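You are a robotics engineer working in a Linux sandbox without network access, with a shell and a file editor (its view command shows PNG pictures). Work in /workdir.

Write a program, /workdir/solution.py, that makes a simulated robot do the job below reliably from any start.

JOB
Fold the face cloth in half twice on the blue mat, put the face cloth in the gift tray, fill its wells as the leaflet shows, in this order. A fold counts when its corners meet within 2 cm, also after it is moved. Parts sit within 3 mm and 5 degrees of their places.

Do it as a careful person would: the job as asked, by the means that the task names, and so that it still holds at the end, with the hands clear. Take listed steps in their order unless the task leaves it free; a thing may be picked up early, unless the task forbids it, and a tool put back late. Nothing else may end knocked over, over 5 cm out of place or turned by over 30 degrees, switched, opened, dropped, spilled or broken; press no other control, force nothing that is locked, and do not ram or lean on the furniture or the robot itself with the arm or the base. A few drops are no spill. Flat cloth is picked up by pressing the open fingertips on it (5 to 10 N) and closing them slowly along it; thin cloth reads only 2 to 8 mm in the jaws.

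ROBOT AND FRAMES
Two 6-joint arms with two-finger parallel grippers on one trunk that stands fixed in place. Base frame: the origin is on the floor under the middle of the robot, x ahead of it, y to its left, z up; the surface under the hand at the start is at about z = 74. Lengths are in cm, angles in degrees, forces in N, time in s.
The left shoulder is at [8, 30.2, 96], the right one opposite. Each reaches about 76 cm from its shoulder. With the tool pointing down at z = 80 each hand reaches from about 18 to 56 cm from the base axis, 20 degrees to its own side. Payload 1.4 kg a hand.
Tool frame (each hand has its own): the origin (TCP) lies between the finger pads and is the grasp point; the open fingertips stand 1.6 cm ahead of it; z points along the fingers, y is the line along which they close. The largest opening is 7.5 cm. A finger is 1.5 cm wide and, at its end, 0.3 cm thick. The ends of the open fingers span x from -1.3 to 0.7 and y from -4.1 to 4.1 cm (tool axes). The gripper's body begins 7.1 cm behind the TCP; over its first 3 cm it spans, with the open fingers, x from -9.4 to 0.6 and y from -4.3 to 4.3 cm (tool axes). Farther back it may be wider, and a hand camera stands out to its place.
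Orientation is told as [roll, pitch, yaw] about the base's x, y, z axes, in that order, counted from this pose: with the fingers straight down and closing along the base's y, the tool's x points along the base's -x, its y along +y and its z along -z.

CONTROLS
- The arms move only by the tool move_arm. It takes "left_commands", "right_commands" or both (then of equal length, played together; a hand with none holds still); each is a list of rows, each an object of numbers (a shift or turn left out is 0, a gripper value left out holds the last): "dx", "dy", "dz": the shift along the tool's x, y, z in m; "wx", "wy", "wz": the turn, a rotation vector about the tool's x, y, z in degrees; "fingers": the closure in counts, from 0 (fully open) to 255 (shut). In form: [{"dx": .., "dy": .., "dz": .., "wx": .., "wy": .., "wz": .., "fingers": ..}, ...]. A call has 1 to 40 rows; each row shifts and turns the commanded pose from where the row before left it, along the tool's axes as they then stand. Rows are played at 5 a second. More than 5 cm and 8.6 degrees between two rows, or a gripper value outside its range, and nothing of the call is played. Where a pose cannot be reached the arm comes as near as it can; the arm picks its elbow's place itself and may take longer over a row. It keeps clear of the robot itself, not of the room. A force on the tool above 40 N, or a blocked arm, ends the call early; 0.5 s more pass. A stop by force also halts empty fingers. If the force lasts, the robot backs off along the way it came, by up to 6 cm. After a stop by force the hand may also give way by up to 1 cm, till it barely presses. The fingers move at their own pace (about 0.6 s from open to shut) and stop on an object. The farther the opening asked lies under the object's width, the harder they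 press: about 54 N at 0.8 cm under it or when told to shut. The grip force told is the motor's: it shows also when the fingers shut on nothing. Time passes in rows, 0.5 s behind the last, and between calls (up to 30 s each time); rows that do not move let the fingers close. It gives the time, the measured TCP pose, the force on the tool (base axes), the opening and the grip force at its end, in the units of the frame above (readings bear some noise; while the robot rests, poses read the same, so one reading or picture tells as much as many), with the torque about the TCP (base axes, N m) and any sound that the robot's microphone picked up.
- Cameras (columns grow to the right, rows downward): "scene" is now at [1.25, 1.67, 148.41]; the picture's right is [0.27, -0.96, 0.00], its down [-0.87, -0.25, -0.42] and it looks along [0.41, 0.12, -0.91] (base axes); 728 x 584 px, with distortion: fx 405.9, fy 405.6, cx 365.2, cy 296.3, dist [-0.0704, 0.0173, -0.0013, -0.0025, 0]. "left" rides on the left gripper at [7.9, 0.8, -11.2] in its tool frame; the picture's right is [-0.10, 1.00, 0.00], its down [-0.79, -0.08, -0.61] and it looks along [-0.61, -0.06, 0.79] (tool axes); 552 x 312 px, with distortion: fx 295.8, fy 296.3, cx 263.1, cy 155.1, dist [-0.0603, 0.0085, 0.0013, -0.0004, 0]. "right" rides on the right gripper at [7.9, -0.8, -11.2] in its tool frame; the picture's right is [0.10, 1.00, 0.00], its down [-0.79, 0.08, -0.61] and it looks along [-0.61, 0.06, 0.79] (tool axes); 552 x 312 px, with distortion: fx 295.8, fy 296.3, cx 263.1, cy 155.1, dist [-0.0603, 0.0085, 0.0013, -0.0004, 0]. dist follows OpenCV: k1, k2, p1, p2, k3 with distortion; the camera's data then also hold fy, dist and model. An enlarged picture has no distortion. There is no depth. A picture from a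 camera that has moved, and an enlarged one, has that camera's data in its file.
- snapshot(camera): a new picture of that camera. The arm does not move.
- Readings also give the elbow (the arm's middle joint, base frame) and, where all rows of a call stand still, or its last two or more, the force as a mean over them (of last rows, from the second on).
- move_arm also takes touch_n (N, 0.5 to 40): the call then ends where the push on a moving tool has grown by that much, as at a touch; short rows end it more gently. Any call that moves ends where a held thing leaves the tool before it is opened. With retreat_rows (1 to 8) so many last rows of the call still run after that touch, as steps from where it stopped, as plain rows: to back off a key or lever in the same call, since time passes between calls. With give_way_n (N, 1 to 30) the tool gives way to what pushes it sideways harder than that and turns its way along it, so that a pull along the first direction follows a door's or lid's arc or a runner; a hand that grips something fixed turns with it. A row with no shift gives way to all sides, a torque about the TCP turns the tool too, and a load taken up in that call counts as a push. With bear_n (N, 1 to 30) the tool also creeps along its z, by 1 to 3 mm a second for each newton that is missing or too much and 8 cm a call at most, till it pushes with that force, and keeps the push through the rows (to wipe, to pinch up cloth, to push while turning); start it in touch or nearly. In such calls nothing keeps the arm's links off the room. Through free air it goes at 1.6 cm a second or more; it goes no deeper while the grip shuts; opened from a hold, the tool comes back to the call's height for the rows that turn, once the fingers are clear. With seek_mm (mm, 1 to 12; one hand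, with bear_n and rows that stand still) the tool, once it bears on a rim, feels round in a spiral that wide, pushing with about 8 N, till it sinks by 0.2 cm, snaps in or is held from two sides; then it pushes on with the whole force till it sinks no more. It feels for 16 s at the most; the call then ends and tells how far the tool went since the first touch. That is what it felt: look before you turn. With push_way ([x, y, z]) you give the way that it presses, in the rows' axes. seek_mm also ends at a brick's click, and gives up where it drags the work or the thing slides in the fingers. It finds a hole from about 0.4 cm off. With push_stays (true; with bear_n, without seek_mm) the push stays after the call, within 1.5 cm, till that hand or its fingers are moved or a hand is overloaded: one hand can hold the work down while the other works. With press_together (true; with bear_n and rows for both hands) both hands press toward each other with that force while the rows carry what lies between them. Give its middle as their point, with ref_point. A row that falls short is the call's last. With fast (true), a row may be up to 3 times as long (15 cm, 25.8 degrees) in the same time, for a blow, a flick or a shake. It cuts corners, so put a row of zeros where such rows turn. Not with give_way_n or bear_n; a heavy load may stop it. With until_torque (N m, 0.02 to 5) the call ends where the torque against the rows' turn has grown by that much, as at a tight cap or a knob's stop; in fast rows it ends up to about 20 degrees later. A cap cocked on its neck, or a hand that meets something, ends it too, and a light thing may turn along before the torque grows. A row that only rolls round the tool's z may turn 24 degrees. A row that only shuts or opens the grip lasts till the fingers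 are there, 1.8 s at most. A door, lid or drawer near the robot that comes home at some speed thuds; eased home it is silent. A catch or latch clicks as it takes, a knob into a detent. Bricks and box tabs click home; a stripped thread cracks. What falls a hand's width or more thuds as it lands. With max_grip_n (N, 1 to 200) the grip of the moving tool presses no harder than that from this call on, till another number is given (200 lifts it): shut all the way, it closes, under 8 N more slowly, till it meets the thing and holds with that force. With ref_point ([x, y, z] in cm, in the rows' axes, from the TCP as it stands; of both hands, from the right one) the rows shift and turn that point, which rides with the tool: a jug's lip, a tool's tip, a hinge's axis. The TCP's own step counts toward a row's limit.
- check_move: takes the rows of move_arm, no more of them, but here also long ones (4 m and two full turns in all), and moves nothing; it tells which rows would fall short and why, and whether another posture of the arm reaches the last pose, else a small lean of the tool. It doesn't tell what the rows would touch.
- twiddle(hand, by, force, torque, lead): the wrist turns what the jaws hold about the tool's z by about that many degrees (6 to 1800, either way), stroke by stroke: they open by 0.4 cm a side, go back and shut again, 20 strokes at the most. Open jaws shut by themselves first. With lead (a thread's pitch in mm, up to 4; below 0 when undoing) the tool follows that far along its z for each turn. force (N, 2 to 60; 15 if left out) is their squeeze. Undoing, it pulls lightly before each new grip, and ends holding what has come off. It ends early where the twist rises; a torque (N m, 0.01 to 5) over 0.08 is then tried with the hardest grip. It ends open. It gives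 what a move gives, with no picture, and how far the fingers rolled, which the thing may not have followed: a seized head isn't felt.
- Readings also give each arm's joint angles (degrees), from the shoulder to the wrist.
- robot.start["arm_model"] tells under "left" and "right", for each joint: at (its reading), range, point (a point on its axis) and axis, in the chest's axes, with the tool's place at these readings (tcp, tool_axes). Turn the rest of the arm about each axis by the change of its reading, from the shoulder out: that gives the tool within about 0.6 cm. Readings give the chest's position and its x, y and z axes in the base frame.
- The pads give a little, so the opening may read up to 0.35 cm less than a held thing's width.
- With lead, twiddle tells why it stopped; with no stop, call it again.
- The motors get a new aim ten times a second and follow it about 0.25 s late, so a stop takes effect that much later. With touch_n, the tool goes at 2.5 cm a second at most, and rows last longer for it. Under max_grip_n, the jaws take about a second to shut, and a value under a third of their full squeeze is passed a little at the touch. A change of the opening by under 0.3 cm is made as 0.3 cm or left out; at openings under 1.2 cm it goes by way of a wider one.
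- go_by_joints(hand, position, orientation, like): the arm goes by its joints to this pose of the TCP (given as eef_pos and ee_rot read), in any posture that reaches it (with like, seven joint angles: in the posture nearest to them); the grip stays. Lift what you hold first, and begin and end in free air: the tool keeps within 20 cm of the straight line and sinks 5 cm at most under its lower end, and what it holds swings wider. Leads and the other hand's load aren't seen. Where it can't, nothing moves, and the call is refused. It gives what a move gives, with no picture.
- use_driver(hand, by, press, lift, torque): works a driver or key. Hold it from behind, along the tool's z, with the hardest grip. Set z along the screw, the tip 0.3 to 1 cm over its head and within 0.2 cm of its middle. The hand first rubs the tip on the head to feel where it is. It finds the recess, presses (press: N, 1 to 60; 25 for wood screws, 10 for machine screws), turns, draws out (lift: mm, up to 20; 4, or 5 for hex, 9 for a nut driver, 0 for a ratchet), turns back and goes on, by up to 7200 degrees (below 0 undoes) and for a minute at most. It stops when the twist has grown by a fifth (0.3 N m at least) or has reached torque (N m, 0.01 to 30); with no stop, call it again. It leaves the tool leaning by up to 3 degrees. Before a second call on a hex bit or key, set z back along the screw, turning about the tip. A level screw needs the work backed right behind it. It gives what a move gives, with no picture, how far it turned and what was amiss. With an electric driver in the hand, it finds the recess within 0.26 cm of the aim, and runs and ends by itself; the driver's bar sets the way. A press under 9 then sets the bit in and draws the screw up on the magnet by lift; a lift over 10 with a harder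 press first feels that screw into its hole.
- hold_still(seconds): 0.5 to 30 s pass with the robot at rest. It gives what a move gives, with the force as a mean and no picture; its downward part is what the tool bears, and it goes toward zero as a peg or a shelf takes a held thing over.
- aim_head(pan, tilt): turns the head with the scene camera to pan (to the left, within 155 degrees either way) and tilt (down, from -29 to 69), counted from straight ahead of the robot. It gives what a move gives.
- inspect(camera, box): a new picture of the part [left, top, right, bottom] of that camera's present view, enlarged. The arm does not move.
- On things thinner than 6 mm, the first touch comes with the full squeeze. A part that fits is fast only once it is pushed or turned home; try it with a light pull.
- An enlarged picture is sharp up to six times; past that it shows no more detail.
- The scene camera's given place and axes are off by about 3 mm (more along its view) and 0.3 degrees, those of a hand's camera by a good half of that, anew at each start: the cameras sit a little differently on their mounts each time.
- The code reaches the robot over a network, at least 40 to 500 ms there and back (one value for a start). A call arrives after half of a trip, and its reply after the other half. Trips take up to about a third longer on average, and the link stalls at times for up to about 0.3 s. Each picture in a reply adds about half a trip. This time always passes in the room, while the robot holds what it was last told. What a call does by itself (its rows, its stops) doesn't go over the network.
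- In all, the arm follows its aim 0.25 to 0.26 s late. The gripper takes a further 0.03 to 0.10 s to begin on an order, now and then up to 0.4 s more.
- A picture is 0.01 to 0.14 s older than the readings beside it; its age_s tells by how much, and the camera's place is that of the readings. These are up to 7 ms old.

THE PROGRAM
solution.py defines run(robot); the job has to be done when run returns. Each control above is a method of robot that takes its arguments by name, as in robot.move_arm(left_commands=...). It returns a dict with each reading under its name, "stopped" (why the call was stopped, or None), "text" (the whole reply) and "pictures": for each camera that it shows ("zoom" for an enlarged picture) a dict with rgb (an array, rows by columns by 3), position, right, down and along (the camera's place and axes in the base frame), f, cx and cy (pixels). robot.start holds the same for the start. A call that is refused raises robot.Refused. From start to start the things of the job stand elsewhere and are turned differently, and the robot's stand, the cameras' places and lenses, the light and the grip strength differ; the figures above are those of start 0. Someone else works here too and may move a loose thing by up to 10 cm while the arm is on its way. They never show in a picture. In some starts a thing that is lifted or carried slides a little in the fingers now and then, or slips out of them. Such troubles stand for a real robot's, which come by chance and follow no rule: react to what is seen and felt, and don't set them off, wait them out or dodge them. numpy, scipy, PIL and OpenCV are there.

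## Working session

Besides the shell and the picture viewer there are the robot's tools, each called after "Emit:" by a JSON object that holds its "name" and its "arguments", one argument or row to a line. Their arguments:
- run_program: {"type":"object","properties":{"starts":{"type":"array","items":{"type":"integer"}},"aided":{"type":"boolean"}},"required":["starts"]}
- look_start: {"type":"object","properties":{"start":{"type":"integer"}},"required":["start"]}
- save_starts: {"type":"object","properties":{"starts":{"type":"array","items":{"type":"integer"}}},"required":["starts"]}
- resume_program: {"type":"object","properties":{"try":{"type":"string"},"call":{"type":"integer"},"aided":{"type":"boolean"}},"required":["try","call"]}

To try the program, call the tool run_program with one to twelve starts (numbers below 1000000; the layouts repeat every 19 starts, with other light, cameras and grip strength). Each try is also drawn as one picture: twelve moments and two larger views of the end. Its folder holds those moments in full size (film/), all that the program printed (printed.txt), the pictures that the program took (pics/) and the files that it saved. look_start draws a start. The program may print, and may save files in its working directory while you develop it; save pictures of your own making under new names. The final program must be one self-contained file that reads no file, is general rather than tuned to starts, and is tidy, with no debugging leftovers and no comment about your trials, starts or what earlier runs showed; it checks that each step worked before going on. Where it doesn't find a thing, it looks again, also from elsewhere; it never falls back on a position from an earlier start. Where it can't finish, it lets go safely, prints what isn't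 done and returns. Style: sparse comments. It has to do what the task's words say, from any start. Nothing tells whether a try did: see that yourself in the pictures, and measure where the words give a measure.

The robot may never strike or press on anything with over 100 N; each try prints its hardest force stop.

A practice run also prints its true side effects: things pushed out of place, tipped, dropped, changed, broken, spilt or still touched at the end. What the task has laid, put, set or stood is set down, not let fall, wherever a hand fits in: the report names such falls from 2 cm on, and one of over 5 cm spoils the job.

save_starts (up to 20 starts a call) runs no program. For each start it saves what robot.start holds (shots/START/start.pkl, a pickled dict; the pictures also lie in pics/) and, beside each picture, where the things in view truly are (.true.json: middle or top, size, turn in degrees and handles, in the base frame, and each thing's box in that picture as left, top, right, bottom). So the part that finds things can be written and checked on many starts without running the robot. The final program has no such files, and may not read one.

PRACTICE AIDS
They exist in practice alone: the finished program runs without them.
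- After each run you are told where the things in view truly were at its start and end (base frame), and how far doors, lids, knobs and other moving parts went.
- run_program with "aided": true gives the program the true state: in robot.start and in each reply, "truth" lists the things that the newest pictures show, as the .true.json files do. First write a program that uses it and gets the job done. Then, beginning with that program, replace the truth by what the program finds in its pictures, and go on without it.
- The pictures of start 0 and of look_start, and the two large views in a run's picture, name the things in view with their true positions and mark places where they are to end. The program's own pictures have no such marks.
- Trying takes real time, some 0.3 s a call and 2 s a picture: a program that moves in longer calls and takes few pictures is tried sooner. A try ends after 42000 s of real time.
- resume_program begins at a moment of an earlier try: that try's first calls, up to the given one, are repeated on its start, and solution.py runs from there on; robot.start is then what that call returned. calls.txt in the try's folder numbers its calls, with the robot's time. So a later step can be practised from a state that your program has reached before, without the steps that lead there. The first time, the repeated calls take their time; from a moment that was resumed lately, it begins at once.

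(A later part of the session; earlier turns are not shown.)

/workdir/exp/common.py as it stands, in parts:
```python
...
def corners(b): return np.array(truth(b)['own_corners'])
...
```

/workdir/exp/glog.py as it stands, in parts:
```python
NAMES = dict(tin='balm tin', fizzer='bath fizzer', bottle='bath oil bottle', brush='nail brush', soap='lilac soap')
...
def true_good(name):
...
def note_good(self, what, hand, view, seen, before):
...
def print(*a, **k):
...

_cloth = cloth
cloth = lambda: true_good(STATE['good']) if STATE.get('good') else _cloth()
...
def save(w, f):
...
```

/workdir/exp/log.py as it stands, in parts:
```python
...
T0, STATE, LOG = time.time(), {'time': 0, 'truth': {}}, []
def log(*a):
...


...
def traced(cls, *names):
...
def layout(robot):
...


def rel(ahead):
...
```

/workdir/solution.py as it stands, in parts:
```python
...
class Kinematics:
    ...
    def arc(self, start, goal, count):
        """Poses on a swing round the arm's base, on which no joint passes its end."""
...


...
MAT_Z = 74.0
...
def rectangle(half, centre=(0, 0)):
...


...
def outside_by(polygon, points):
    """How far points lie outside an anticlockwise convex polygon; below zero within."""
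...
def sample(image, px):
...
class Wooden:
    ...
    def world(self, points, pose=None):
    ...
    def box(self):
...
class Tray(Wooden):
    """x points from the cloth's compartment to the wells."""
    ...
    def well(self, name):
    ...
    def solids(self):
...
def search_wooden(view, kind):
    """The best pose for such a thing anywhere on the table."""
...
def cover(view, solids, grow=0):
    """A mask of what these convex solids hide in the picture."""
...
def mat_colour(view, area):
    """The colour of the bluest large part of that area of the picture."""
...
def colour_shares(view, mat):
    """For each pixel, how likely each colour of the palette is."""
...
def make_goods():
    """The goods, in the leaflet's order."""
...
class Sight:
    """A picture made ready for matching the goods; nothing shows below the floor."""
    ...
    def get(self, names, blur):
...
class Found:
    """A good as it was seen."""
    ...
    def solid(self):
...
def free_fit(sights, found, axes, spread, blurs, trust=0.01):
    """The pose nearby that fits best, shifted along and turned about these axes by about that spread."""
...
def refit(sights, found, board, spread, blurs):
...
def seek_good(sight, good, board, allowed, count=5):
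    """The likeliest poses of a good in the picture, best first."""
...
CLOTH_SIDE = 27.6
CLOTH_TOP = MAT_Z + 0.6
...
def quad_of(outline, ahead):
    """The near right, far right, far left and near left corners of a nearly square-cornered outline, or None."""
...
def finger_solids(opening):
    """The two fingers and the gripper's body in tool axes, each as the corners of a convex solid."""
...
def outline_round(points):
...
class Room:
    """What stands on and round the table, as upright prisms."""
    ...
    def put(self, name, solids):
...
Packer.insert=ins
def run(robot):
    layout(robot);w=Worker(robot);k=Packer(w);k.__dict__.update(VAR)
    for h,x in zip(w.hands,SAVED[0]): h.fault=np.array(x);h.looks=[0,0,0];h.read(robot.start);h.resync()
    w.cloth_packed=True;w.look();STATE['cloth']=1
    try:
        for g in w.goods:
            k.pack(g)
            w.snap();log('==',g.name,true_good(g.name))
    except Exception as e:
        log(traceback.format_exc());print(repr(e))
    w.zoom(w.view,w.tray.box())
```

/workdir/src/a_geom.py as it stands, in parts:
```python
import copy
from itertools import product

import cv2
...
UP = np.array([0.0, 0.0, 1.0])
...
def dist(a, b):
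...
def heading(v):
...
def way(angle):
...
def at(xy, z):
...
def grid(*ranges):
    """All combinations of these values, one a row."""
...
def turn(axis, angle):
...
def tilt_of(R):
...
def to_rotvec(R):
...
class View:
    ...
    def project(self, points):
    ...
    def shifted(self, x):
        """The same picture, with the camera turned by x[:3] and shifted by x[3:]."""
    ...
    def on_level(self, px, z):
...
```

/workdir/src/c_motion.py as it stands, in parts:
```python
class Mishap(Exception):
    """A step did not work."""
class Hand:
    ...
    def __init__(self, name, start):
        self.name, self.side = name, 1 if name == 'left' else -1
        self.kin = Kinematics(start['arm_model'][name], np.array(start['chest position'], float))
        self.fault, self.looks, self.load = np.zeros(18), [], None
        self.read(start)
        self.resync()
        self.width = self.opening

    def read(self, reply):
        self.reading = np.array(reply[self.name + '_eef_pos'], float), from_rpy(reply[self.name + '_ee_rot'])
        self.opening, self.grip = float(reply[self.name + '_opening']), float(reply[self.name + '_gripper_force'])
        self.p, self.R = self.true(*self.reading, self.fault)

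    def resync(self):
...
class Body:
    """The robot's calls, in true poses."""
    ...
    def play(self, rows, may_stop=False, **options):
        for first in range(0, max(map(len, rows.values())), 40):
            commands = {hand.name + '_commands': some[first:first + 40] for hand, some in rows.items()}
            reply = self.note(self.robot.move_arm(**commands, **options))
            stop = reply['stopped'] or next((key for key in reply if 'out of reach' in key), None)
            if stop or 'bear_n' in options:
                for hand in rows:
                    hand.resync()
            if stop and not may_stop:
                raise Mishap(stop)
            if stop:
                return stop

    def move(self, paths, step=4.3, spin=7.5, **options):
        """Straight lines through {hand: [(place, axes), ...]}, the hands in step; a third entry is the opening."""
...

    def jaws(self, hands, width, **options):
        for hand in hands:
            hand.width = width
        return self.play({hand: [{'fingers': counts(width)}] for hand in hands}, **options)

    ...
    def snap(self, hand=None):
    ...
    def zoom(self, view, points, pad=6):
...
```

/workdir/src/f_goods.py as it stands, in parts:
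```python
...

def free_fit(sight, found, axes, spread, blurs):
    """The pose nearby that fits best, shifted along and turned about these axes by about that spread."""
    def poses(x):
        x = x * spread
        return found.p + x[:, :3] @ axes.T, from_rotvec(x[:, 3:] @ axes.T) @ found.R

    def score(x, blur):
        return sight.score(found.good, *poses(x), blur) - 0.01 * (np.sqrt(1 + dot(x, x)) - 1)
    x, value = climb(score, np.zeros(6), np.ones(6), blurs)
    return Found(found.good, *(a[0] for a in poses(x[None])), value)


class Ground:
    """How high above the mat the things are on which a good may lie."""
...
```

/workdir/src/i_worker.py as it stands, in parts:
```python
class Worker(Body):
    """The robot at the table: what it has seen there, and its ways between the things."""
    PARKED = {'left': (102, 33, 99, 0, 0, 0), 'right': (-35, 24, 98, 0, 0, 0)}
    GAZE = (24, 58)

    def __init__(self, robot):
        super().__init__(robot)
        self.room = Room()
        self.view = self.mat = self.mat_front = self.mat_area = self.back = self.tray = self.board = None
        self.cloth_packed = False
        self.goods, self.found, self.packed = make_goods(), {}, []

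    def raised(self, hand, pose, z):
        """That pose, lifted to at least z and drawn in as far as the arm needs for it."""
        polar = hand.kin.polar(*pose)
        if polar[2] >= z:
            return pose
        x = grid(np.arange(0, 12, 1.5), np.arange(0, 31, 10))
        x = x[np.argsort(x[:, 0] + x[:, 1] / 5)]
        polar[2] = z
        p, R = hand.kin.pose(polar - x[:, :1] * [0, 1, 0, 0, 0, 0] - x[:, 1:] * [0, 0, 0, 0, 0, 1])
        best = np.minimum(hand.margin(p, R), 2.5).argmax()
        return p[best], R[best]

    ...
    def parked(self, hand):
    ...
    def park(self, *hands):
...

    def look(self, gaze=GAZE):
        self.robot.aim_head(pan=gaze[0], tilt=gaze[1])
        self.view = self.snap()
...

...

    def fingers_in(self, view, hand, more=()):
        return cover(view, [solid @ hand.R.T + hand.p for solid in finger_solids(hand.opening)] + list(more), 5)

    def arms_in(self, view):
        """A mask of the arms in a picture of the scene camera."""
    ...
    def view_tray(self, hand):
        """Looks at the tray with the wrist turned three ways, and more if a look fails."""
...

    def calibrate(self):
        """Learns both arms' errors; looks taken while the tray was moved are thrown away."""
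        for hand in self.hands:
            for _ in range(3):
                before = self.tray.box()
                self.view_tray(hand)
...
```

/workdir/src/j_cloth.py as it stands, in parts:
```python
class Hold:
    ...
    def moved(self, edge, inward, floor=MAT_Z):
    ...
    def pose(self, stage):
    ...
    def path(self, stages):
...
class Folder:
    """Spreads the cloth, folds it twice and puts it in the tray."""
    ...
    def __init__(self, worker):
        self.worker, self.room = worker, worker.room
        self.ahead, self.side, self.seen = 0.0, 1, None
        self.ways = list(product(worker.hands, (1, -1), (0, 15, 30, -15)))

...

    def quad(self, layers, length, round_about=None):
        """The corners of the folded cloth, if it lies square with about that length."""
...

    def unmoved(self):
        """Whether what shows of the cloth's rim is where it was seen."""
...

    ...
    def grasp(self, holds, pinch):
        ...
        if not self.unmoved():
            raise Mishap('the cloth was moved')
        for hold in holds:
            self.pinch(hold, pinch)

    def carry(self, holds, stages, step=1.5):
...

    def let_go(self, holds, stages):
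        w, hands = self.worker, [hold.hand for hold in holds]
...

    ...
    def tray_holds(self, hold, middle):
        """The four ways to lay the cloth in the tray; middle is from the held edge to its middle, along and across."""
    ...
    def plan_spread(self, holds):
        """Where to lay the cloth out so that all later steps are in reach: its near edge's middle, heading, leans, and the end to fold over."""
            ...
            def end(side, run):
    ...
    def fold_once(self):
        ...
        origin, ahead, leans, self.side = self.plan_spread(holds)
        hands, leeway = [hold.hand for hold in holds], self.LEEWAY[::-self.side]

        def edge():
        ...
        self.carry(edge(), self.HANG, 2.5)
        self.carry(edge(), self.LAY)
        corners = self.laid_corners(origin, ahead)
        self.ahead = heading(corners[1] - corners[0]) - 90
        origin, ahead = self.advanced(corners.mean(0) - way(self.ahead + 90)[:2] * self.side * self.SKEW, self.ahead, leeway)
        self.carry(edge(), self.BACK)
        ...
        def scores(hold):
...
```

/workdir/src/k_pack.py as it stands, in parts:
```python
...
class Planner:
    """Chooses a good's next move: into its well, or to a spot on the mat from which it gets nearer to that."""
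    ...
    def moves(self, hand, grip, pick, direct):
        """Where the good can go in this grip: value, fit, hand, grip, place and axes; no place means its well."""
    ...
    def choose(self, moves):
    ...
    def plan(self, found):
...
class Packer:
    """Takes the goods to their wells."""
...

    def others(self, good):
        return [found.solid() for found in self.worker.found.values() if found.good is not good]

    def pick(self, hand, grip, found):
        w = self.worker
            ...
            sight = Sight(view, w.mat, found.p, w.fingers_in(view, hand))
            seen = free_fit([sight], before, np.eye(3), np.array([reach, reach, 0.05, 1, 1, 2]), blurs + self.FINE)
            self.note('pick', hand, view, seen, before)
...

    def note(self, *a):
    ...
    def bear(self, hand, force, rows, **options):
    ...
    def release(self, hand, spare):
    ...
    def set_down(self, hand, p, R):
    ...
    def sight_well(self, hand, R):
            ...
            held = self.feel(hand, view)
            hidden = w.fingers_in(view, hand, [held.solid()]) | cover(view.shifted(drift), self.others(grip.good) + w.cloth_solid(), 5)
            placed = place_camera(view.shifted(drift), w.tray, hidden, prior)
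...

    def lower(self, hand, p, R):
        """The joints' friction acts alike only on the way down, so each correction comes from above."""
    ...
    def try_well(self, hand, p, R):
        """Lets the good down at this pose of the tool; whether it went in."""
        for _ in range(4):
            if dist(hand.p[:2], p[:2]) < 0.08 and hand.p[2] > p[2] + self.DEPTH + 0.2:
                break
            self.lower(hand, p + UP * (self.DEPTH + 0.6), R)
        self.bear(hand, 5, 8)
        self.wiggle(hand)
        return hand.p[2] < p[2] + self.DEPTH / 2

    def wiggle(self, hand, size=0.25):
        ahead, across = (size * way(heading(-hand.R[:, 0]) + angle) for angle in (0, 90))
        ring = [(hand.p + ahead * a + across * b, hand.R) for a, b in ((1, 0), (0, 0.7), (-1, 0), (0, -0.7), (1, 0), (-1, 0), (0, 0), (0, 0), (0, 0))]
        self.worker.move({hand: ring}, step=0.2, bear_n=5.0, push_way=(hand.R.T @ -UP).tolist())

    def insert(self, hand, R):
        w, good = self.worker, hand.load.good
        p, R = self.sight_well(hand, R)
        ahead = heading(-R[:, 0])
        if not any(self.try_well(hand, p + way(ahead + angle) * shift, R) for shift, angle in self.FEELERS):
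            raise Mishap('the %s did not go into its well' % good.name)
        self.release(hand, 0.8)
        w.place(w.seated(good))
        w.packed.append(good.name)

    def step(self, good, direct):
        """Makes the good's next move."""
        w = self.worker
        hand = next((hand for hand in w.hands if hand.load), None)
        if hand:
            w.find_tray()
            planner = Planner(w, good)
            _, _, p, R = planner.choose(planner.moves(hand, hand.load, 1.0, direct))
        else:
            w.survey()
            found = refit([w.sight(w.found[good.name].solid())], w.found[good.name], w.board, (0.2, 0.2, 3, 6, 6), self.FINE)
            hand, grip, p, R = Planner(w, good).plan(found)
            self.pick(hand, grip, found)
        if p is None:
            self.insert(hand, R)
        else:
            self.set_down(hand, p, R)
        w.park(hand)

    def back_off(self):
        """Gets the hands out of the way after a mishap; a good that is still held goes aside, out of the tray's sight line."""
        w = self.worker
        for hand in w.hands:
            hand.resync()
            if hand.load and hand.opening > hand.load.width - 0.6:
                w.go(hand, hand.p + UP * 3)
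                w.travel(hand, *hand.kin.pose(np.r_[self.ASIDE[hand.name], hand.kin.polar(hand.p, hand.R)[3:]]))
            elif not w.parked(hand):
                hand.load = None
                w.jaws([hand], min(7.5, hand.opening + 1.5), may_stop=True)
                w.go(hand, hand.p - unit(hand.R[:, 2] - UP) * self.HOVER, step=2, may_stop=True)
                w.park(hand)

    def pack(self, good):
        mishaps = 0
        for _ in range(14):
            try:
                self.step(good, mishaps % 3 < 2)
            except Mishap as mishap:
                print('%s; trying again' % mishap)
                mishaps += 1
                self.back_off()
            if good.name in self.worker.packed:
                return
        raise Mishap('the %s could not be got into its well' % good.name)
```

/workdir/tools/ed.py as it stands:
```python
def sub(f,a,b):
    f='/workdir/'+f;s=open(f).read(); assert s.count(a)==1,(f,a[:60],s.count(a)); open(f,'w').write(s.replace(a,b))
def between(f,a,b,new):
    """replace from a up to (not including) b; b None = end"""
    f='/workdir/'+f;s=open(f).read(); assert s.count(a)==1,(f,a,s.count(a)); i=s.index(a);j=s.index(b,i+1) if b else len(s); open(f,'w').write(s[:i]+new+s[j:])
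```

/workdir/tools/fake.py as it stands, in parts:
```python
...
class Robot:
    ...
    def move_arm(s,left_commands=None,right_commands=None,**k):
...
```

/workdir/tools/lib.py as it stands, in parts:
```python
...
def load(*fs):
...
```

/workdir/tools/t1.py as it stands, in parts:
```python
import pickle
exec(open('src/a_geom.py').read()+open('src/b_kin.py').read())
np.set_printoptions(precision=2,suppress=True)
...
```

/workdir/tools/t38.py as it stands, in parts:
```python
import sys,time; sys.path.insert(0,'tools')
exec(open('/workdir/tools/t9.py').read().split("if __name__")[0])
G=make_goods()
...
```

```bash
cd /workdir; cat > /tmp/e2.py <<'E'
import sys; sys.path.insert(0,'/workdir/tools')
from ed import *
F='src/i_worker.py'
between(F,"    GAZE = (24, 58)","    def raised",'''    GAZES = ((24, 58), (50, 62), (-8, 62))

    def __init__(self, robot):
        super().__init__(robot)
        self.room = Room()
        self.gaze = self.view = self.mat = self.mat_front = self.mat_area = self.back = None
        self.tray = self.board = self.ground = None
        self.goods, self.found, self.packed, self.cloth_packed = make_goods(), {}, [], False

''')
between(F,"    def look(self","    def fingers_in",'''    def turn_head(self, gaze):
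        if gaze != self.gaze:
            self.robot.aim_head(pan=gaze[0], tilt=gaze[1])
            self.gaze, self.view = gaze, self.snap()

    def find_mat(self):
        self.turn_head(self.GAZES[0])
        self.mat = mat_colour(self.view, cover(self.view, [at(rectangle((18, 35), (42, 20)), MAT_Z)]))
        blue = colour_shares(self.view, self.mat)['mat']
        strip = grid(np.arange(20.5, 40, 0.25), np.arange(-5, 45, 1.0), [MAT_Z]).reshape(-1, 50, 3)
        rows = sample(blue, self.view.project(strip)).mean(1)
        self.mat_front = strip[np.argmax(rows > 0.6 * rows.max()), 0, 0]
        patches = ndi.label(ndi.binary_opening(blue > 0.5, iterations=2))[0]
        largest = patches == 1 + np.bincount(patches.ravel(), minlength=2)[1:].argmax()
        self.mat_area = outline_round(self.view.on_level(np.argwhere(largest)[::7, ::-1], MAT_Z))

    def spot_wooden(self, kind, known, hiding=()):
        """The tray or the board, where it was known to be or anywhere in view; None if it is not made out."""
        for guess, enough in [(copy.copy(known), 0.6)] * (known is not None) + [(None, 0.5)]:
            thing = guess or search_wooden(self.snap(), kind)
            view = self.zoom(self.view, thing.box(), 10)
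            if fit_wooden(view, thing, (10, 6, 4, 3, 2), self.arms_in(view) | cover(view, hiding)) > enough:
                return thing

    def find_wooden(self, kind, known):
        for gaze in self.GAZES:
            self.turn_head(gaze)
            thing = self.spot_wooden(kind, known)
            if thing:
                break
        self.turn_head(self.GAZES[0])
        if not thing:
            raise Mishap('the %s is not to be seen' % kind.__name__.lower())
        return thing

    def find_tray(self):
        self.note_tray(self.find_wooden(Tray, self.tray))

    def tray_moved(self, hiding=()):
        """Looks, as far as the arms and these solids let it be seen, whether the tray is still in its place."""
        tray = self.spot_wooden(Tray, self.tray, hiding)
        if tray and dist(tray.box(), self.tray.box()).max() > 0.7:
            self.hold_still(2)
            self.note_tray(self.spot_wooden(Tray, tray, hiding) or tray)
            return True
        return False

    def note_tray(self, tray):
        self.tray = tray
        self.room.put('tray', tray.solids())
        self.room.put('cloth', self.cloth_solid())
        for name in self.packed:
            self.place(self.seated(self.found[name].good))
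        self.back = max(59.0, tray.box()[:, 0].max() + 2)
        self.room.put('leaflet', [at(rectangle((15, 45), (self.back + 15 + step / 3, 10)), MAT_Z + step + 6) for step in range(0, 25, 6)])

    def cloth_solid(self):
        return [self.tray.world(grid((-14.7, 1.7), (-8.2, 8.2), (0.5, 4.0)))] * self.cloth_packed

    def seated(self, good):
        return Found(good, self.tray.well(good.name) + UP * good.size[2] / 2, turn(UP, self.tray.pose[2] + 90))

    def place(self, found):
        self.found[found.good.name] = found
        self.room.put(found.good.name, [found.solid()])

    def others(self, good):
        return [found.solid() for found in self.found.values() if found.good is not good]

    def sight(self, view, near, hiding=(), floor=0.0):
        return Sight(view, self.mat, near, self.arms_in(view) | cover(view, hiding), floor)

    def follow_goods(self):
        """Fits the loose goods anew where they were, and forgets those that have gone."""
        known = [found for name, found in self.found.items() if name not in self.packed]
        if known:
            points = np.vstack([found.solid() for found in known])
            sight = self.sight(self.zoom(self.view, points, 12), points.mean(0))
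        for before in known:
            found = refit(sight, before, self.ground, (0.3, 0.3, 3, 3, 3), (0.2, 0.15, 0.1, 0.08, 0.08))
            self.place(found)
            if found.score < max(0.7, 0.8 * before.score):
                del self.found[found.good.name], self.room.prisms[found.good.name]

    def seek_goods(self):
        """Searches the mat, part by part, for the goods whose places are not known."""
        best = {}
        for gaze, y in product(self.GAZES, (52, 14, -22)):
            lost = [good for good in self.goods if good.name not in self.found]
            if not lost:
                break
            self.turn_head(gaze)
            area = rectangle((23, 26), (37, y))
            view = self.zoom(self.view, [at(area, MAT_Z), at(area, MAT_Z + 6)])
            sight = self.sight(view, at((37, y), MAT_Z), self.others(None))
            for good in lost:
                options = [best.get(good), seek_good(sight, good, self.ground, area)]
                best[good] = found = max(filter(None, options), key=lambda one: one.score, default=None)
                if found and found.score > (1.03 if y > 0 else 0.75):
                    self.place(found)
        self.turn_head(self.GAZES[0])

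    def survey(self):
        self.find_tray()
        self.board = self.find_wooden(Board, self.board)
        self.room.put('board', [self.board.box()])
        self.ground = Ground(self.board, self.tray, self.cloth_packed)
        self.follow_goods()
        self.seek_goods()

''')
sub(F,'''    def fingers_in(self, view, hand, more=()):
        return cover(view, [solid @ hand.R.T + hand.p for solid in finger_solids(hand.opening)] + list(more), 5)
''','''    def fingers_in(self, view, hand):
        return cover(view, [solid @ hand.R.T + hand.p for solid in finger_solids(hand.opening)], 4)
''')
between(F,"    def calibrate(self):",None,'''    def calibrate(self, hand):
        """Learns an arm's errors; looks taken while the tray was moved are thrown away."""
        for _ in range(3):
            before = self.tray.box()
            self.view_tray(hand)
            self.find_tray()
            if dist(before, self.tray.box()).max() < 0.4 and len(hand.looks) > 1:
                return
            hand.forget()
        raise Mishap('the %s camera does not make out the tray' % hand.name)

    def get_ready(self):
        self.park()
        self.find_mat()
        self.survey()
        for hand in self.hands:
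            self.calibrate(hand)
''')
F='src/c_motion.py'
sub(F,'''        self.fault, self.looks, self.load = np.zeros(18), [], None
        self.read(start)
        self.resync()
        self.width = self.opening
''','''        self.fault, self.looks, self.load = np.zeros(18), [], None
        self.read(start)
        self.resync()
        self.width = self.opening

    def forget(self):
        self.fault, self.looks = np.zeros(18), []
        self.p, self.R = self.reading
        self.resync()
''')
sub(F,'''            reply = self.note(self.robot.move_arm(**commands, **options))
            stop =''','''            try:
                reply = self.note(self.robot.move_arm(**commands, **options))
            except self.robot.Refused as refusal:
                reply = {'stopped': 'a move was refused: %s' % refusal}
            stop =''')
sub(F,'''    def jaws(self''','''    def hold_still(self, seconds):
        self.note(self.robot.hold_still(seconds=seconds))

    def jaws(self''')

F='src/k_pack.py'
sub(F,'''    def others(self, good):
        return [found.solid() for found in self.worker.found.values() if found.good is not good]

''','')
s=open('/workdir/'+F).read().replace('free_fit([sight],','free_fit(sight,');open('/workdir/'+F,'w').write(s)
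sub(F,"hidden = w.fingers_in(view, hand, [held.solid()]) | cover(view.shifted(drift), self.others(grip.good) + w.cloth_solid(), 5)",
"hidden = cover(view.shifted(drift), w.others(grip.good) + w.cloth_solid(), 4)\n            hidden |= w.fingers_in(view, hand) | cover(view, [held.solid()], 2)")
between(F,"        self.bear(hand, 5, 8)\n","    def insert",'''        self.bear(hand, 5, 8)
        return hand.p[2] < p[2] + 0.6 * self.DEPTH

''')
between(F,"        self.release(hand, 0.8)","    def back_off",'''        self.release(hand, 0.8)

    def check_seated(self, good):
        """Looks whether the good stands in its well; if not, it counts as loose again."""
        w, seat = self.worker, self.worker.seated(good)
        nearer = [solid for solid in w.others(good) if dist(solid.mean(0), w.view.pos) < dist(seat.p, w.view.pos)]
        sight = w.sight(w.zoom(w.view, seat.solid(), 12), seat.p, nearer + w.cloth_solid(), MAT_Z + Tray.FOAM)
        inside = free_fit(sight, seat, seat.R, np.array([0.1, 0.1, 0.03, 0.5, 0.5, 1.5]), self.FINE)
        amiss = free_fit(sight, seat, seat.R, np.array([0.5, 0.5, 0.5, 8, 8, 8]), (0.35, 0.3) + self.FINE)
        self.note('seat', None, sight.view, inside, amiss)
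        w.packed = [name for name in w.packed if name != good.name]
        if inside.score < max(0.7, amiss.score - 0.15):
            w.found.pop(good.name, None)
            raise Mishap('the %s does not sit in its well' % good.name)
        w.packed.append(good.name)
        w.place(seat)

    def step(self, good, direct):
        """Makes the good's next move."""
        w = self.worker
        hand = next((hand for hand in w.hands if hand.load), None)
        if hand:
            w.tray_moved()
            planner = Planner(w, good)
            _, _, p, R = planner.choose(planner.moves(hand, hand.load, 1.0, direct))
        else:
            w.survey()
            if good.name not in w.found:
                raise Mishap('the %s is not to be seen' % good.name)
            found = w.found[good.name]
            found = refit(w.sight(w.zoom(w.view, found.solid(), 12), found.p), found, w.ground, (0.2, 0.2, 3, 6, 6), self.FINE)
            hand, grip, p, R = Planner(w, good).plan(found)
            self.pick(hand, grip, found)
        if p is not None:
            self.set_down(hand, p, R)
            return w.park(hand)
        self.insert(hand, R)
        w.park(hand)
        w.find_tray()
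        self.check_seated(good)

''')
between(F,"    def pack(self, good):",None,'''    def pack(self, good):
        mishaps = 0
        while good.name not in self.worker.packed and mishaps < 9:
            try:
                for _ in range(5):
                    self.step(good, mishaps % 3 < 2)
                    if good.name in self.worker.packed:
                        return
            except Mishap as mishap:
                print('%s; trying again' % mishap)
                self.back_off()
            mishaps += 1
        raise Mishap('the %s could not be got into its well' % good.name)

    def fill_wells(self):
        """Packs the goods in order, and looks at them all once more at the end."""
        w = self.worker
        for _ in range(3):
            for good in w.goods:
                if good.name not in w.packed:
                    self.pack(good)
            for good in w.goods[:-1]:
                with suppress(Mishap):
                    self.check_seated(good)
            if len(w.packed) == len(w.goods):
                return
        raise Mishap('the goods do not stay in their wells')

    def put_away(self):
        """Sets a good that is still held down on the mat."""
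        for hand in self.worker.hands:
            if hand.load:
                planner = Planner(self.worker, hand.load.good)
                self.set_down(hand, *planner.choose(planner.moves(hand, hand.load, 1.0, False))[2:])
''')
sub('src/a_geom.py',"import copy\n","import copy\nfrom contextlib import suppress\n")

F='src/j_cloth.py'
sub(F,'''            raise Mishap('the cloth was moved')
''','''            raise Mishap('the cloth was moved')
        if self.worker.tray_moved():
            raise Mishap('the tray was moved')
''')
sub(F,'''        self.carry(edge(), self.LAY)
''','''        if w.tray_moved(self.hanging(hands)):
            origin, ahead, leans, self.side = self.plan_spread(holds)
            self.carry(edge(), self.HANG[1:], 2.5)
        self.carry(edge(), self.LAY)
''')
sub(F,'''        hands, leeway = [hold.hand for hold in holds], self.LEEWAY[::-self.side]
''','''        hands = [hold.hand for hold in holds]
''')
sub(F,'''        self.ahead = heading(corners[1] - corners[0]) - 90
''','''        self.ahead, leeway = heading(corners[1] - corners[0]) - 90, self.LEEWAY[::-self.side]
''')
sub(F,'''    def let_go(self, holds''','''    def hanging(self, hands):
        """A solid round the cloth that hangs from these hands."""
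        spread = 5 if len(hands) > 1 else 8
        below = [hand.p + grid((-spread, spread), (-spread, spread), (0, MAT_Z - hand.p[2])) for hand in hands]
        return [np.vstack(below)]

    def let_go(self, holds''')
between(F,"        for _ in range(3):\n            before, there, best",None,'''        for _ in range(4):
            there, best = self.tray_holds(hold, middle), scores(hold).argmax()
            over = hold.moved(there.edge[best], there.inward[best], there.edge[best, 2])
            above = over.pose(self.STACK_DOWN[0])
            w.move({hand: list(zip(*hand.kin.arc(hand.aim, above, 4))) + [above] * 3}, step=2.5)
            if not w.tray_moved(self.hanging([hand])):
                self.carry([over], self.STACK_DOWN[1:])
                if not w.tray_moved(self.hanging([hand])):
                    break
                self.carry([over], self.STACK_UP)
        self.let_go([over], self.STACK_DROP)
        self.ahead = over.inward + 90
        self.check_in_tray()

    def check_in_tray(self):
        w = self.worker
        w.find_tray()
        area = w.tray.world(at(rectangle((9.5, 9.5), Tray.COMPARTMENT[:2]), 0))
        outline = self.outline(area, CLOTH_TOP + Tray.FLOOR + np.array([0, 2.4]), True)
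        if len(outline) < 150 or outside_by(area[:, :2], outline).max() > 1.5:
            raise Mishap('the cloth does not lie in the tray')
        w.cloth_packed = True

    def back_off(self):
        """Lays down what the hands hold of the cloth, and takes them away."""
        w = self.worker
        for hand in w.hands:
            hand.resync()
        holding = [hand for hand in w.hands if hand.width == 0 and hand.opening > 0.15]
        if holding:
            drops = [max(0, hand.p[2] - MAT_Z - 7) for hand in holding]
            w.move({hand: [(hand.p + drop * (way(self.ahead) / 2 - UP), hand.R)] for hand, drop in zip(holding, drops)}, 1.5, may_stop=True)
        away = [hand for hand in w.hands if not w.parked(hand)]
        if away:
            w.jaws(away, 4.0, may_stop=True)
            w.move({hand: [(at(hand.p, max(hand.p[2], MAT_Z + 12)), hand.R)] for hand in away}, 2, may_stop=True)
        for hand in away:
            w.park(hand)

    def fold_and_pack(self):
        steps, mishaps = (self.fold_once, self.fold_twice, self.to_tray), 0
        while self.done < len(steps):
            try:
                self.worker.survey()
                steps[self.done]()
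                self.done += 1
            except Mishap as mishap:
                mishaps += 1
                self.back_off()
                if mishaps > 6:
                    raise
                print('%s; trying again' % mishap)
''')
sub(F,"self.ahead, self.side, self.seen = 0.0, 1, None","self.ahead, self.side, self.seen, self.done = 0.0, 1, None, 0")
between(F,"    def quad(self","    def unmoved",'''    def quad(self, layers, length):
        """The corners of the folded cloth, if it lies square with about that length."""
        quad = quad_of(self.outline(levels=CLOTH_TOP + np.array([0, 0.8 * (layers - 1)])), self.ahead)
        if quad is None or abs(dist(quad, np.roll(quad, -1, 0)) - [CLOTH_SIDE / 2, length] * 2).max() > 2.6:
            raise Mishap('the folded cloth does not lie square')
        self.ahead = heading(quad[2] - quad[1]) - 90
        return quad

''')
open('/workdir/src/z_run.py','w').write('''

def run(robot):
    worker = Worker(robot)
    folder, packer = Folder(worker), Packer(worker)
    try:
        worker.get_ready()
        folder.fold_and_pack()
        packer.fill_wells()
        print('The cloth is folded and in the tray, and the wells are filled.')
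    except (Mishap, robot.Refused) as mishap:
        left = ['first fold', 'second fold', 'cloth into the tray'][folder.done:]
        left += ['%s into its well' % good.name for good in worker.goods if good.name not in worker.packed]
        print('Stopped, as %s. Not done: %s.' % (mishap, ', '.join(left)))
        for tidy in (packer.put_away, packer.back_off):
            with suppress(Mishap, robot.Refused):
                tidy()
''')
E
python3 /tmp/e2.py
cat > exp/full.py <<'E'

traced(Folder, 'pinch', 'tug', 'laid_corners', 'quad', 'corner_leads', 'unmoved', 'plan_spread', 'back_off')
traced(Worker, 'tray_moved')
traced(Packer, 'try_well', 'back_off')
_fw = fit_wooden


def fit_wooden(view, thing, reaches, hidden=None):
    out = _fw(view, thing, reaches, hidden)
    if reaches[0] == 10:
        log('    wood', type(thing).__name__, thing.pose, '%.2f' % out)
    return out


def dump(w, f):
    pickle.dump({'%.1f' % STATE['time']: ([h.fault.tolist() for h in w.hands], f.ahead, f.side)}, open('state.pkl', 'ab'))


def after(cls, name, then):
    def wrapper(self, *a, _f=getattr(cls, name), **k):
        STATE['good'] = a[0].name if name == 'pack' else STATE.get('good')
        out = _f(self, *a, **k)
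        then(self, *a)
        return out
    setattr(cls, name, wrapper)


def cloth_step(name):
    def then(f):
        f.worker.snap()
        dump(f.worker, f)
        if 'face cloth' in STATE['truth']:
            log('==', name, cloth(), f.side, rel(f.ahead))
    after(Folder, name, then)


for _n in ('fold_once', 'fold_twice', 'to_tray'):
    cloth_step(_n)
after(Packer, 'pack', lambda k, g: log('==', g.name, true_good(g.name)))
after(Worker, 'get_ready', lambda w: (log('== ready', *[(len(h.looks), h.fault[:6]) for h in w.hands], *['%s %.2f' % (n, f.score) for n, f in w.found.items()]), STATE.update(cloth=1)))
_run = run


def run(robot):
    log('layout', layout(robot))
    try:
        _run(robot)
    except Exception as e:
        log(traceback.format_exc())
        print(repr(e))
    robot.aim_head(pan=0, tilt=58)
    t = STATE['truth'].get('gift tray')
    if t:
        w = Body(robot)
        w.zoom(w.snap(), np.array(t['centre']) + grid((-17, 17), (-17, 17), [0]))
        log('== end', *[n + ' ' + true_good(n).split('WELL')[-1] for n in NAMES], _cloth(), rel(0))
E
python3 - <<'E'
import sys; sys.path.insert(0,'/workdir/tools')
from ed import *
between('exp/glog.py',"def note_good","    im, g =",'''def note_good(self, what, hand, view, seen, before):
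    if what == 'seat':
        seat = self.worker.seated(seen.good)
        log('    seat', seen.good.name, 'in %.2f free %.2f d%s t%.0f' % (seen.score, before.score, (10 * (before.p - seat.p)).round().astype(int), tilt_of(before.R)), true_good(seen.good.name))
        hand = self.worker.left
    else:
        log('   ', what, 'd%s r%s s%.2f' % ((10 * (seen.p - before.p) @ (hand.R if what == 'feel' else np.eye(3))).round().astype(int),
            (to_rotvec(seen.R @ before.R.T) @ hand.R).round().astype(int), seen.score), true_good(seen.good.name))
''')
between('exp/glog.py',"\n\ndef save(w, f)",None,"")
E
cat > tools/full.sh <<'E'
#!/bin/bash
# whole program + logging -> solution.py
cd /workdir; cat src/*.py exp/log.py exp/glog.py exp/full.py "$@" > solution.py; python3 -m py_compile solution.py && wc -l solution.py; python3 -m pyflakes solution.py 2>/dev/null | head
E
chmod +x tools/full.sh; tools/full.sh; grep -n "find_goods\|find_board\|\.look(\|self.others" src/*.py; cat tools/cl.py | head -30
```

```text
2279 solution.py
src/i_worker.py:151:            sight = self.sight(view, at((37, y), MAT_Z), self.others(None))
"""cloth corners through a run, in the frame of the first fold (a ahead, l left)"""
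import sys,re,ast,numpy as np
np.set_printoptions(precision=1,suppress=True,linewidth=220)
def show(run,frm='hung',to=None):
    L=open(f'/workdir/runs/{run}/log.txt').read().split('\n')
    C=lambda l:(lambda m:np.array(ast.literal_eval(m.group(0))) if m else None)(re.search(r'\[\[[-\d.,\[\]]+\]\]',l))
    k=[i for i,l in enumerate(L) if '> laid' in l]
    c=C(L[k[0]-1]) if k else np.array([[0,1,0],[0,0,0]])
    e=(c[0]-c[1])[:2];e/=np.linalg.norm(e);M=np.array([[e[1],-e[0]],e]);o=(c[0]+c[1])[:2]/2
    f=lambda p:'%5.1f %5.1f %3.1f'%(*(M@(np.array(p[:2])-o)),p[2]-74)
    on=False
    for l in L:
        on=on or frm in l
        if not on: continue
        c=C(l)
        hs=' '.join('%s(%s) F%s o%s'%(m[0],f([float(x) for x in m[1].split()]),m[2],m[3]) for m in re.findall(r'([lr])\[([-\d. ]+)\] e\[[^\]]*\] Fz(-?\d+) o([\d.]+)',l))
        if c is not None: print(l[:4],re.match(r'\s*(\S+ ?\w*)',l[10:]).group(1)[:12].ljust(10),' |'.join(f(p) for p in c),hs,l[l.find('03:'):] if '03:' in l else '')
        elif "crease_m" in l and "<" in l: print(l[10:60])
        elif "<" in l: print(l[10:22],np.array([M@(np.array([float(x) for x in p.split()])-o) for p in re.findall(r'\[([-\d. ]+)\]',l)]).tolist().__repr__()[:0], ' '.join('(%.1f %.1f)'%tuple(M@(np.array([float(x) for x in p.split()[:2]])-o)) for p in re.findall(r'\[([-\d. ]+)\]',l)))
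        if to and to in l: break
if __name__=='__main__':
    for r in sys.argv[3:]: print(r);show(r,sys.argv[1],sys.argv[2] if sys.argv[2]!='-' else None)
```

Emit:
{"name": "run_program", "arguments": {
  "starts": [57,58,59,60,61,62],
  "aided": true
}}

```text
start 57: the program ran to its end; ended at 564 s after 348 calls; force stops 0; side effects: none; picture: runs/026_start57/film.png
truly, at the start (base frame, cm): face cloth middle [45.6, 27.1, 76.1], its own corners [[46.9, 34.5, 74.4], [40.1, 27.3, 74.3], [44.8, 13.0, 74.3], [54.4, 34.1, 74.4]], 34% lying open; blue mat top [57.2, 22.0, 74.0], turned 90.0 degrees; gift tray top [37.0, -9.7, 74.5], turned 95.0 degrees; gift tray middle [43.5, -9.1, 75.4], turned -85.0 degrees; bath oil bottle middle [40.7, 49.9, 78.7], turned -36.0 degrees; balm tin middle [43.1, 42.6, 75.4], turned 86.0 degrees; bath fizzer middle [44.4, 63.6, 76.5], turned 33.0 degrees; lilac soap middle [51.5, 64.0, 77.2], turned -8.0 degrees; nail brush middle [48.8, 44.1, 76.2], turned -83.0 degrees; goods board middle [40.9, 57.4, 74.4], turned -93.0 degrees
truly, at the end (base frame, cm): face cloth middle [37.2, -9.3, 75.9], its own corners [[31.6, -16.7, 76.2], [31.2, -14.3, 74.8], [31.3, -15.7, 75.0], [31.0, -17.3, 75.6]], 26% lying open; blue mat top [57.2, 22.0, 74.0], turned 90.0 degrees; gift tray top [37.0, -9.7, 74.5], turned 95.0 degrees; gift tray middle [43.5, -9.1, 75.4], turned -85.0 degrees; bath oil bottle middle [55.8, -1.9, 78.3], turned -66.0 degrees; balm tin middle [56.3, -8.0, 75.9], turned 12.0 degrees; bath fizzer middle [56.7, -14.3, 76.1], turned -72.0 degrees; lilac soap middle [49.8, -3.9, 76.8], turned -85.0 degrees; nail brush middle [50.4, -13.1, 76.2], turned -85.0 degrees; teal t-shirt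 middle [42.2, -79.0, 76.2], its own corners (two of the hem, then the upper outer ends) [[37.1, -81.3, 74.3], [42.6, -78.4, 74.2], [45.4, -85.2, 74.1], [37.8, -67.5, 74.1]], the middle of its top edge [46.7, -75.5, 74.2], 22% lying open
stopped in row 3 (left hand): the held thing left the tool; the commanded pose is now the measured one; trying again
The cloth is folded and in the tray, and the wells are filled.

start 58: the program ran to its end; ended at 607 s after 340 calls; force stops 0; side effects: none; picture: runs/026_start58/film.png
truly, at the start (base frame, cm): face cloth middle [34.3, 17.5, 76.2], its own corners [[35.4, 25.1, 74.8], [28.9, 17.5, 74.3], [34.0, 3.3, 74.3], [42.2, 24.9, 74.4]], 33% lying open; blue mat top [52.2, 22.0, 74.0], turned 90.0 degrees; gift tray top [28.3, -13.9, 74.5], turned 93.0 degrees; gift tray middle [34.8, -13.6, 75.4], turned -87.0 degrees; bath oil bottle middle [30.9, 39.8, 77.8], turned 45.0 degrees; balm tin middle [29.3, 50.2, 76.3], turned 160.0 degrees; bath fizzer middle [21.6, 63.4, 76.5], turned 139.0 degrees; lilac soap middle [44.6, 64.3, 77.2], turned 126.0 degrees; nail brush middle [42.6, 43.8, 76.4], turned 56.0 degrees; goods board middle [33.0, 55.0, 74.4], turned -90.0 degrees
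truly, at the end (base frame, cm): face cloth middle [28.1, -13.4, 75.7], its own corners [[21.9, -19.6, 76.5], [22.6, -20.0, 74.8], [23.2, -20.9, 75.4], [22.1, -20.9, 76.2]], 26% lying open; blue mat top [52.2, 22.0, 74.0], turned 90.0 degrees; gift tray top [28.6, -14.1, 74.5], turned 93.0 degrees; gift tray middle [35.1, -13.8, 75.4], turned -87.0 degrees; bath oil bottle middle [47.4, -6.8, 78.3], turned -57.0 degrees; balm tin middle [47.7, -12.9, 75.9], turned 130.0 degrees; bath fizzer middle [48.1, -19.3, 76.1], turned 92.0 degrees; lilac soap middle [41.5, -8.5, 76.8], turned 93.0 degrees; nail brush middle [42.0, -17.9, 76.2], turned 93.0 degrees; goods board middle [33.0, 55.0, 74.4], turned -90.0 degrees; teal t-shirt middle [37.2, -79.0, 76.2], its own corners (two of the hem, then the upper outer ends) [[32.1, -81.3, 74.3], [37.6, -78.4, 74.2], [40.4, -85.2, 74.1], [32.8, -67.5, 74.1]], the middle of its top edge [41.7, -75.5, 74.2], 22% lying open
stopped in row 5 (left hand): the held thing left the tool; the commanded pose is now the measured one; trying again
the soap did not go into its well; trying again
The cloth is folded and in the tray, and the wells are filled.

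start 59: the program ran to its end; ended at 1726 s after 752 calls; force stops 1, the hardest at 49 N; side effects: none; picture: runs/026_start59/film.png
truly, at the start (base frame, cm): face cloth middle [37.6, 26.1, 76.2], its own corners [[39.1, 33.0, 74.3], [32.2, 25.8, 74.3], [38.3, 12.5, 74.8], [45.4, 33.9, 74.4]], 33% lying open; blue mat top [52.2, 32.0, 74.0], turned 90.0 degrees; gift tray top [26.8, 0.9, 74.5], turned 96.0 degrees; gift tray middle [33.3, 1.6, 75.4], turned -84.0 degrees; bath oil bottle middle [38.3, 64.3, 78.7], turned 126.0 degrees; balm tin middle [34.3, 51.0, 75.4], turned 40.0 degrees; bath fizzer middle [30.9, 69.9, 76.5], turned 87.0 degrees; lilac soap middle [42.8, 74.5, 77.2], turned -133.0 degrees; nail brush middle [28.9, 59.2, 76.6], turned 22.0 degrees; goods board middle [33.5, 64.6, 74.4], turned -85.0 degrees
truly, at the end (base frame, cm): face cloth middle [24.5, -6.7, 75.7], its own corners [[29.9, 0.7, 74.8], [28.4, 1.1, 76.8], [30.4, 0.6, 75.9], [30.7, 0.6, 75.3]], 27% lying open; blue mat top [52.2, 32.0, 74.0], turned 90.0 degrees; gift tray top [22.6, -6.2, 74.5], turned 94.0 degrees; gift tray middle [29.1, -5.7, 75.4], turned -86.0 degrees; bath oil bottle middle [41.2, 1.4, 78.3], turned 127.0 degrees; balm tin middle [41.7, -4.6, 75.9], turned -36.0 degrees; bath fizzer middle [42.3, -10.7, 76.6], turned 134.0 degrees; lilac soap middle [35.4, -0.5, 76.8], turned 94.0 degrees; nail brush middle [35.9, -9.9, 76.2], turned -85.0 degrees; teal t-shirt middle [37.2, -69.0, 76.2], its own corners (two of the hem, then the upper outer ends) [[32.1, -71.3, 74.3], [37.6, -68.4, 74.2], [40.4, -75.2, 74.1], [32.8, -57.5, 74.1]], the middle of its top edge [41.7, -65.5, 74.2], 22% lying open; goods board middle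 [33.5, 64.6, 74.4], turned -85.0 degrees
the fizzer did not go into its well; trying again
the fizzer is not where it was; trying again
the fizzer is not where it was; trying again
the fizzer is not where it was; trying again
the fizzer is not where it was; trying again
stopped in row 10 (right hand): the force on the tool passed its limit at 49 N (the readings are from after the stop); the commanded pose is now the measured one; trying again
the fingers did not close on the fizzer; trying again
the fingers did not close on the fizzer; trying again
the brush did not go into its well; trying again
the tray is not to be seen; trying again
the tray is not to be seen; trying again
the tray is not to be seen; trying again
the tray is not to be seen; trying again
the tray is not to be seen; trying again
the tray is not to be seen; trying again
the tray is not to be seen; trying again
the tray is not to be seen; trying again
the tray is not to be seen; trying again
Stopped, as the soap could not be got into its well. Not done: soap into its well.

start 60: the program ran to its end; ended at 630 s after 379 calls; force stops 0; side effects: none; picture: runs/026_start60/film.png
truly, at the start (base frame, cm): face cloth middle [38.1, 17.6, 76.2], its own corners [[41.5, 24.7, 74.3], [33.3, 19.3, 74.3], [34.2, 3.9, 74.3], [48.1, 21.7, 74.5]], 33% lying open; blue mat top [52.2, 17.0, 74.0], turned 90.0 degrees; gift tray top [31.8, -14.4, 74.5], turned 75.0 degrees; gift tray middle [38.1, -16.1, 75.4], turned -105.0 degrees; bath oil bottle middle [28.8, 32.2, 77.8], turned -138.0 degrees; balm tin middle [24.8, 39.6, 76.0], turned 166.0 degrees; bath fizzer middle [33.1, 61.0, 76.1], turned 176.0 degrees; lilac soap middle [45.6, 55.7, 77.2], turned -45.0 degrees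; nail brush middle [37.7, 32.6, 75.7], turned -44.0 degrees; goods board middle [33.0, 50.0, 74.4], turned -90.0 degrees
truly, at the end (base frame, cm): face cloth middle [32.2, -13.8, 75.7], its own corners [[25.0, -18.1, 77.1], [24.3, -17.5, 74.8], [24.4, -19.2, 75.0], [23.5, -18.7, 75.7]], 27% lying open; blue mat top [52.2, 17.0, 74.0], turned 90.0 degrees; gift tray top [31.8, -14.4, 74.5], turned 75.0 degrees; gift tray middle [38.1, -16.1, 75.4], turned -105.0 degrees; bath oil bottle middle [51.9, -13.4, 78.3], turned 177.0 degrees; balm tin middle [50.5, -18.9, 75.9], turned 150.0 degrees; bath fizzer middle [48.7, -25.1, 76.1], turned -114.0 degrees; lilac soap middle [45.7, -13.0, 76.8], turned -104.0 degrees; nail brush middle [43.3, -22.1, 76.2], turned -106.0 degrees; goods board middle [33.0, 50.0, 74.4], turned -90.0 degrees
the fizzer is not where it was; trying again
The cloth is folded and in the tray, and the wells are filled.

start 61: the program ran to its end; ended at 697 s after 375 calls; force stops 0; side effects: none; picture: runs/026_start61/film.png
truly, at the start (base frame, cm): face cloth middle [38.9, 7.5, 76.0], its own corners [[41.4, 14.5, 74.3], [33.5, 8.8, 74.3], [36.0, -6.6, 74.3], [49.2, 13.2, 74.4]], 35% lying open; blue mat top [52.2, 12.0, 74.0], turned 90.0 degrees; gift tray top [28.5, -18.9, 74.5], turned 98.0 degrees; gift tray middle [35.0, -18.0, 75.4], turned -82.0 degrees; bath oil bottle middle [27.8, 30.5, 77.8], turned 175.0 degrees; balm tin middle [36.3, 29.6, 75.4], turned -171.0 degrees; bath fizzer middle [40.6, 51.4, 76.5], turned -91.0 degrees; lilac soap middle [27.6, 53.6, 77.2], turned -163.0 degrees; nail brush middle [34.5, 36.7, 76.6], turned 157.0 degrees; goods board middle [35.8, 45.3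, 74.4], turned -90.0 degrees
truly, at the end (base frame, cm): face cloth middle [29.2, -19.1, 75.7], its own corners [[23.2, -26.6, 76.0], [23.4, -24.0, 74.8], [23.9, -25.7, 74.8], [22.9, -27.4, 75.0]], 28% lying open; blue mat top [52.2, 12.0, 74.0], turned 90.0 degrees; gift tray top [28.9, -19.0, 74.5], turned 98.0 degrees; gift tray middle [35.3, -18.1, 75.4], turned -82.0 degrees; bath oil bottle middle [47.1, -10.1, 78.3], turned 55.0 degrees; balm tin middle [48.0, -16.2, 75.9], turned 84.0 degrees; bath fizzer middle [48.7, -22.3, 76.1], turned -31.0 degrees; lilac soap middle [27.6, 53.6, 77.2], turned -163.0 degrees; nail brush middle [37.5, 22.6, 75.7], turned 160.0 degrees
stopped in row 7 (left hand): the held thing left the tool; the commanded pose is now the measured one; trying again
the fingers did not close on the brush; trying again
the brush is not where it was; trying again
the fingers did not close on the brush; trying again
the fingers did not close on the brush; trying again
the fingers did not close on the brush; trying again
the fingers did not close on the brush; trying again
the fingers did not close on the brush; trying again
the fingers did not close on the brush; trying again
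Stopped, as the brush could not be got into its well. Not done: brush into its well, soap into its well.

start 62: the program ran to its end; ended at 654 s after 311 calls; force stops 0; side effects: none; picture: runs/026_start62/film.png
truly, at the start (base frame, cm): face cloth middle [34.0, 16.1, 76.2], its own corners [[36.6, 23.2, 74.4], [28.7, 16.7, 74.3], [31.8, 3.0, 76.2], [44.1, 21.4, 74.4]], 34% lying open; blue mat top [52.2, 22.0, 74.0], turned 90.0 degrees; gift tray top [32.3, -7.3, 74.5], turned 86.0 degrees; gift tray middle [38.8, -7.8, 75.4], turned -94.0 degrees; bath oil bottle middle [24.4, 37.4, 77.8], turned -69.0 degrees; balm tin middle [37.2, 38.8, 75.4], turned -76.0 degrees; bath fizzer middle [20.2, 68.6, 76.1], turned -158.0 degrees; lilac soap middle [41.7, 60.8, 77.2], turned -74.0 degrees; nail brush middle [43.8, 47.4, 76.6], turned 7.0 degrees; goods board middle [33.8, 57.7, 74.4], turned -98.0 degrees
truly, at the end (base frame, cm): face cloth middle [32.2, -5.8, 75.7], its own corners [[26.3, -0.2, 76.6], [26.7, 1.1, 74.8], [25.7, 0.7, 75.4], [25.1, 0.8, 76.1]], 27% lying open; blue mat top [52.2, 22.0, 74.0], turned 90.0 degrees; gift tray top [32.3, -7.3, 74.5], turned 86.0 degrees; gift tray middle [38.8, -7.8, 75.4], turned -94.0 degrees; bath oil bottle middle [51.8, -2.4, 78.3], turned 174.0 degrees; balm tin middle [51.6, -8.5, 75.9], turned -134.0 degrees; bath fizzer middle [50.9, -14.7, 76.1], turned 154.0 degrees; lilac soap middle [45.8, -3.5, 76.8], turned 86.0 degrees; nail brush middle [45.1, -12.9, 76.2], turned -94.0 degrees; goods board middle [33.8, 57.7, 74.4], turned -98.0 degrees; teal t-shirt middle [37.2, -79.0, 76.2], its own corners (two of the hem, then the upper outer ends) [[32.2, -81.3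, 74.3], [37.6, -78.4, 74.2], [40.5, -85.2, 74.1], [32.8, -67.5, 74.1]], the middle of its top edge [41.8, -75.5, 74.2], 22% lying open
the fizzer is not where it was; trying again
The cloth is folded and in the tray, and the wells are filled.
```

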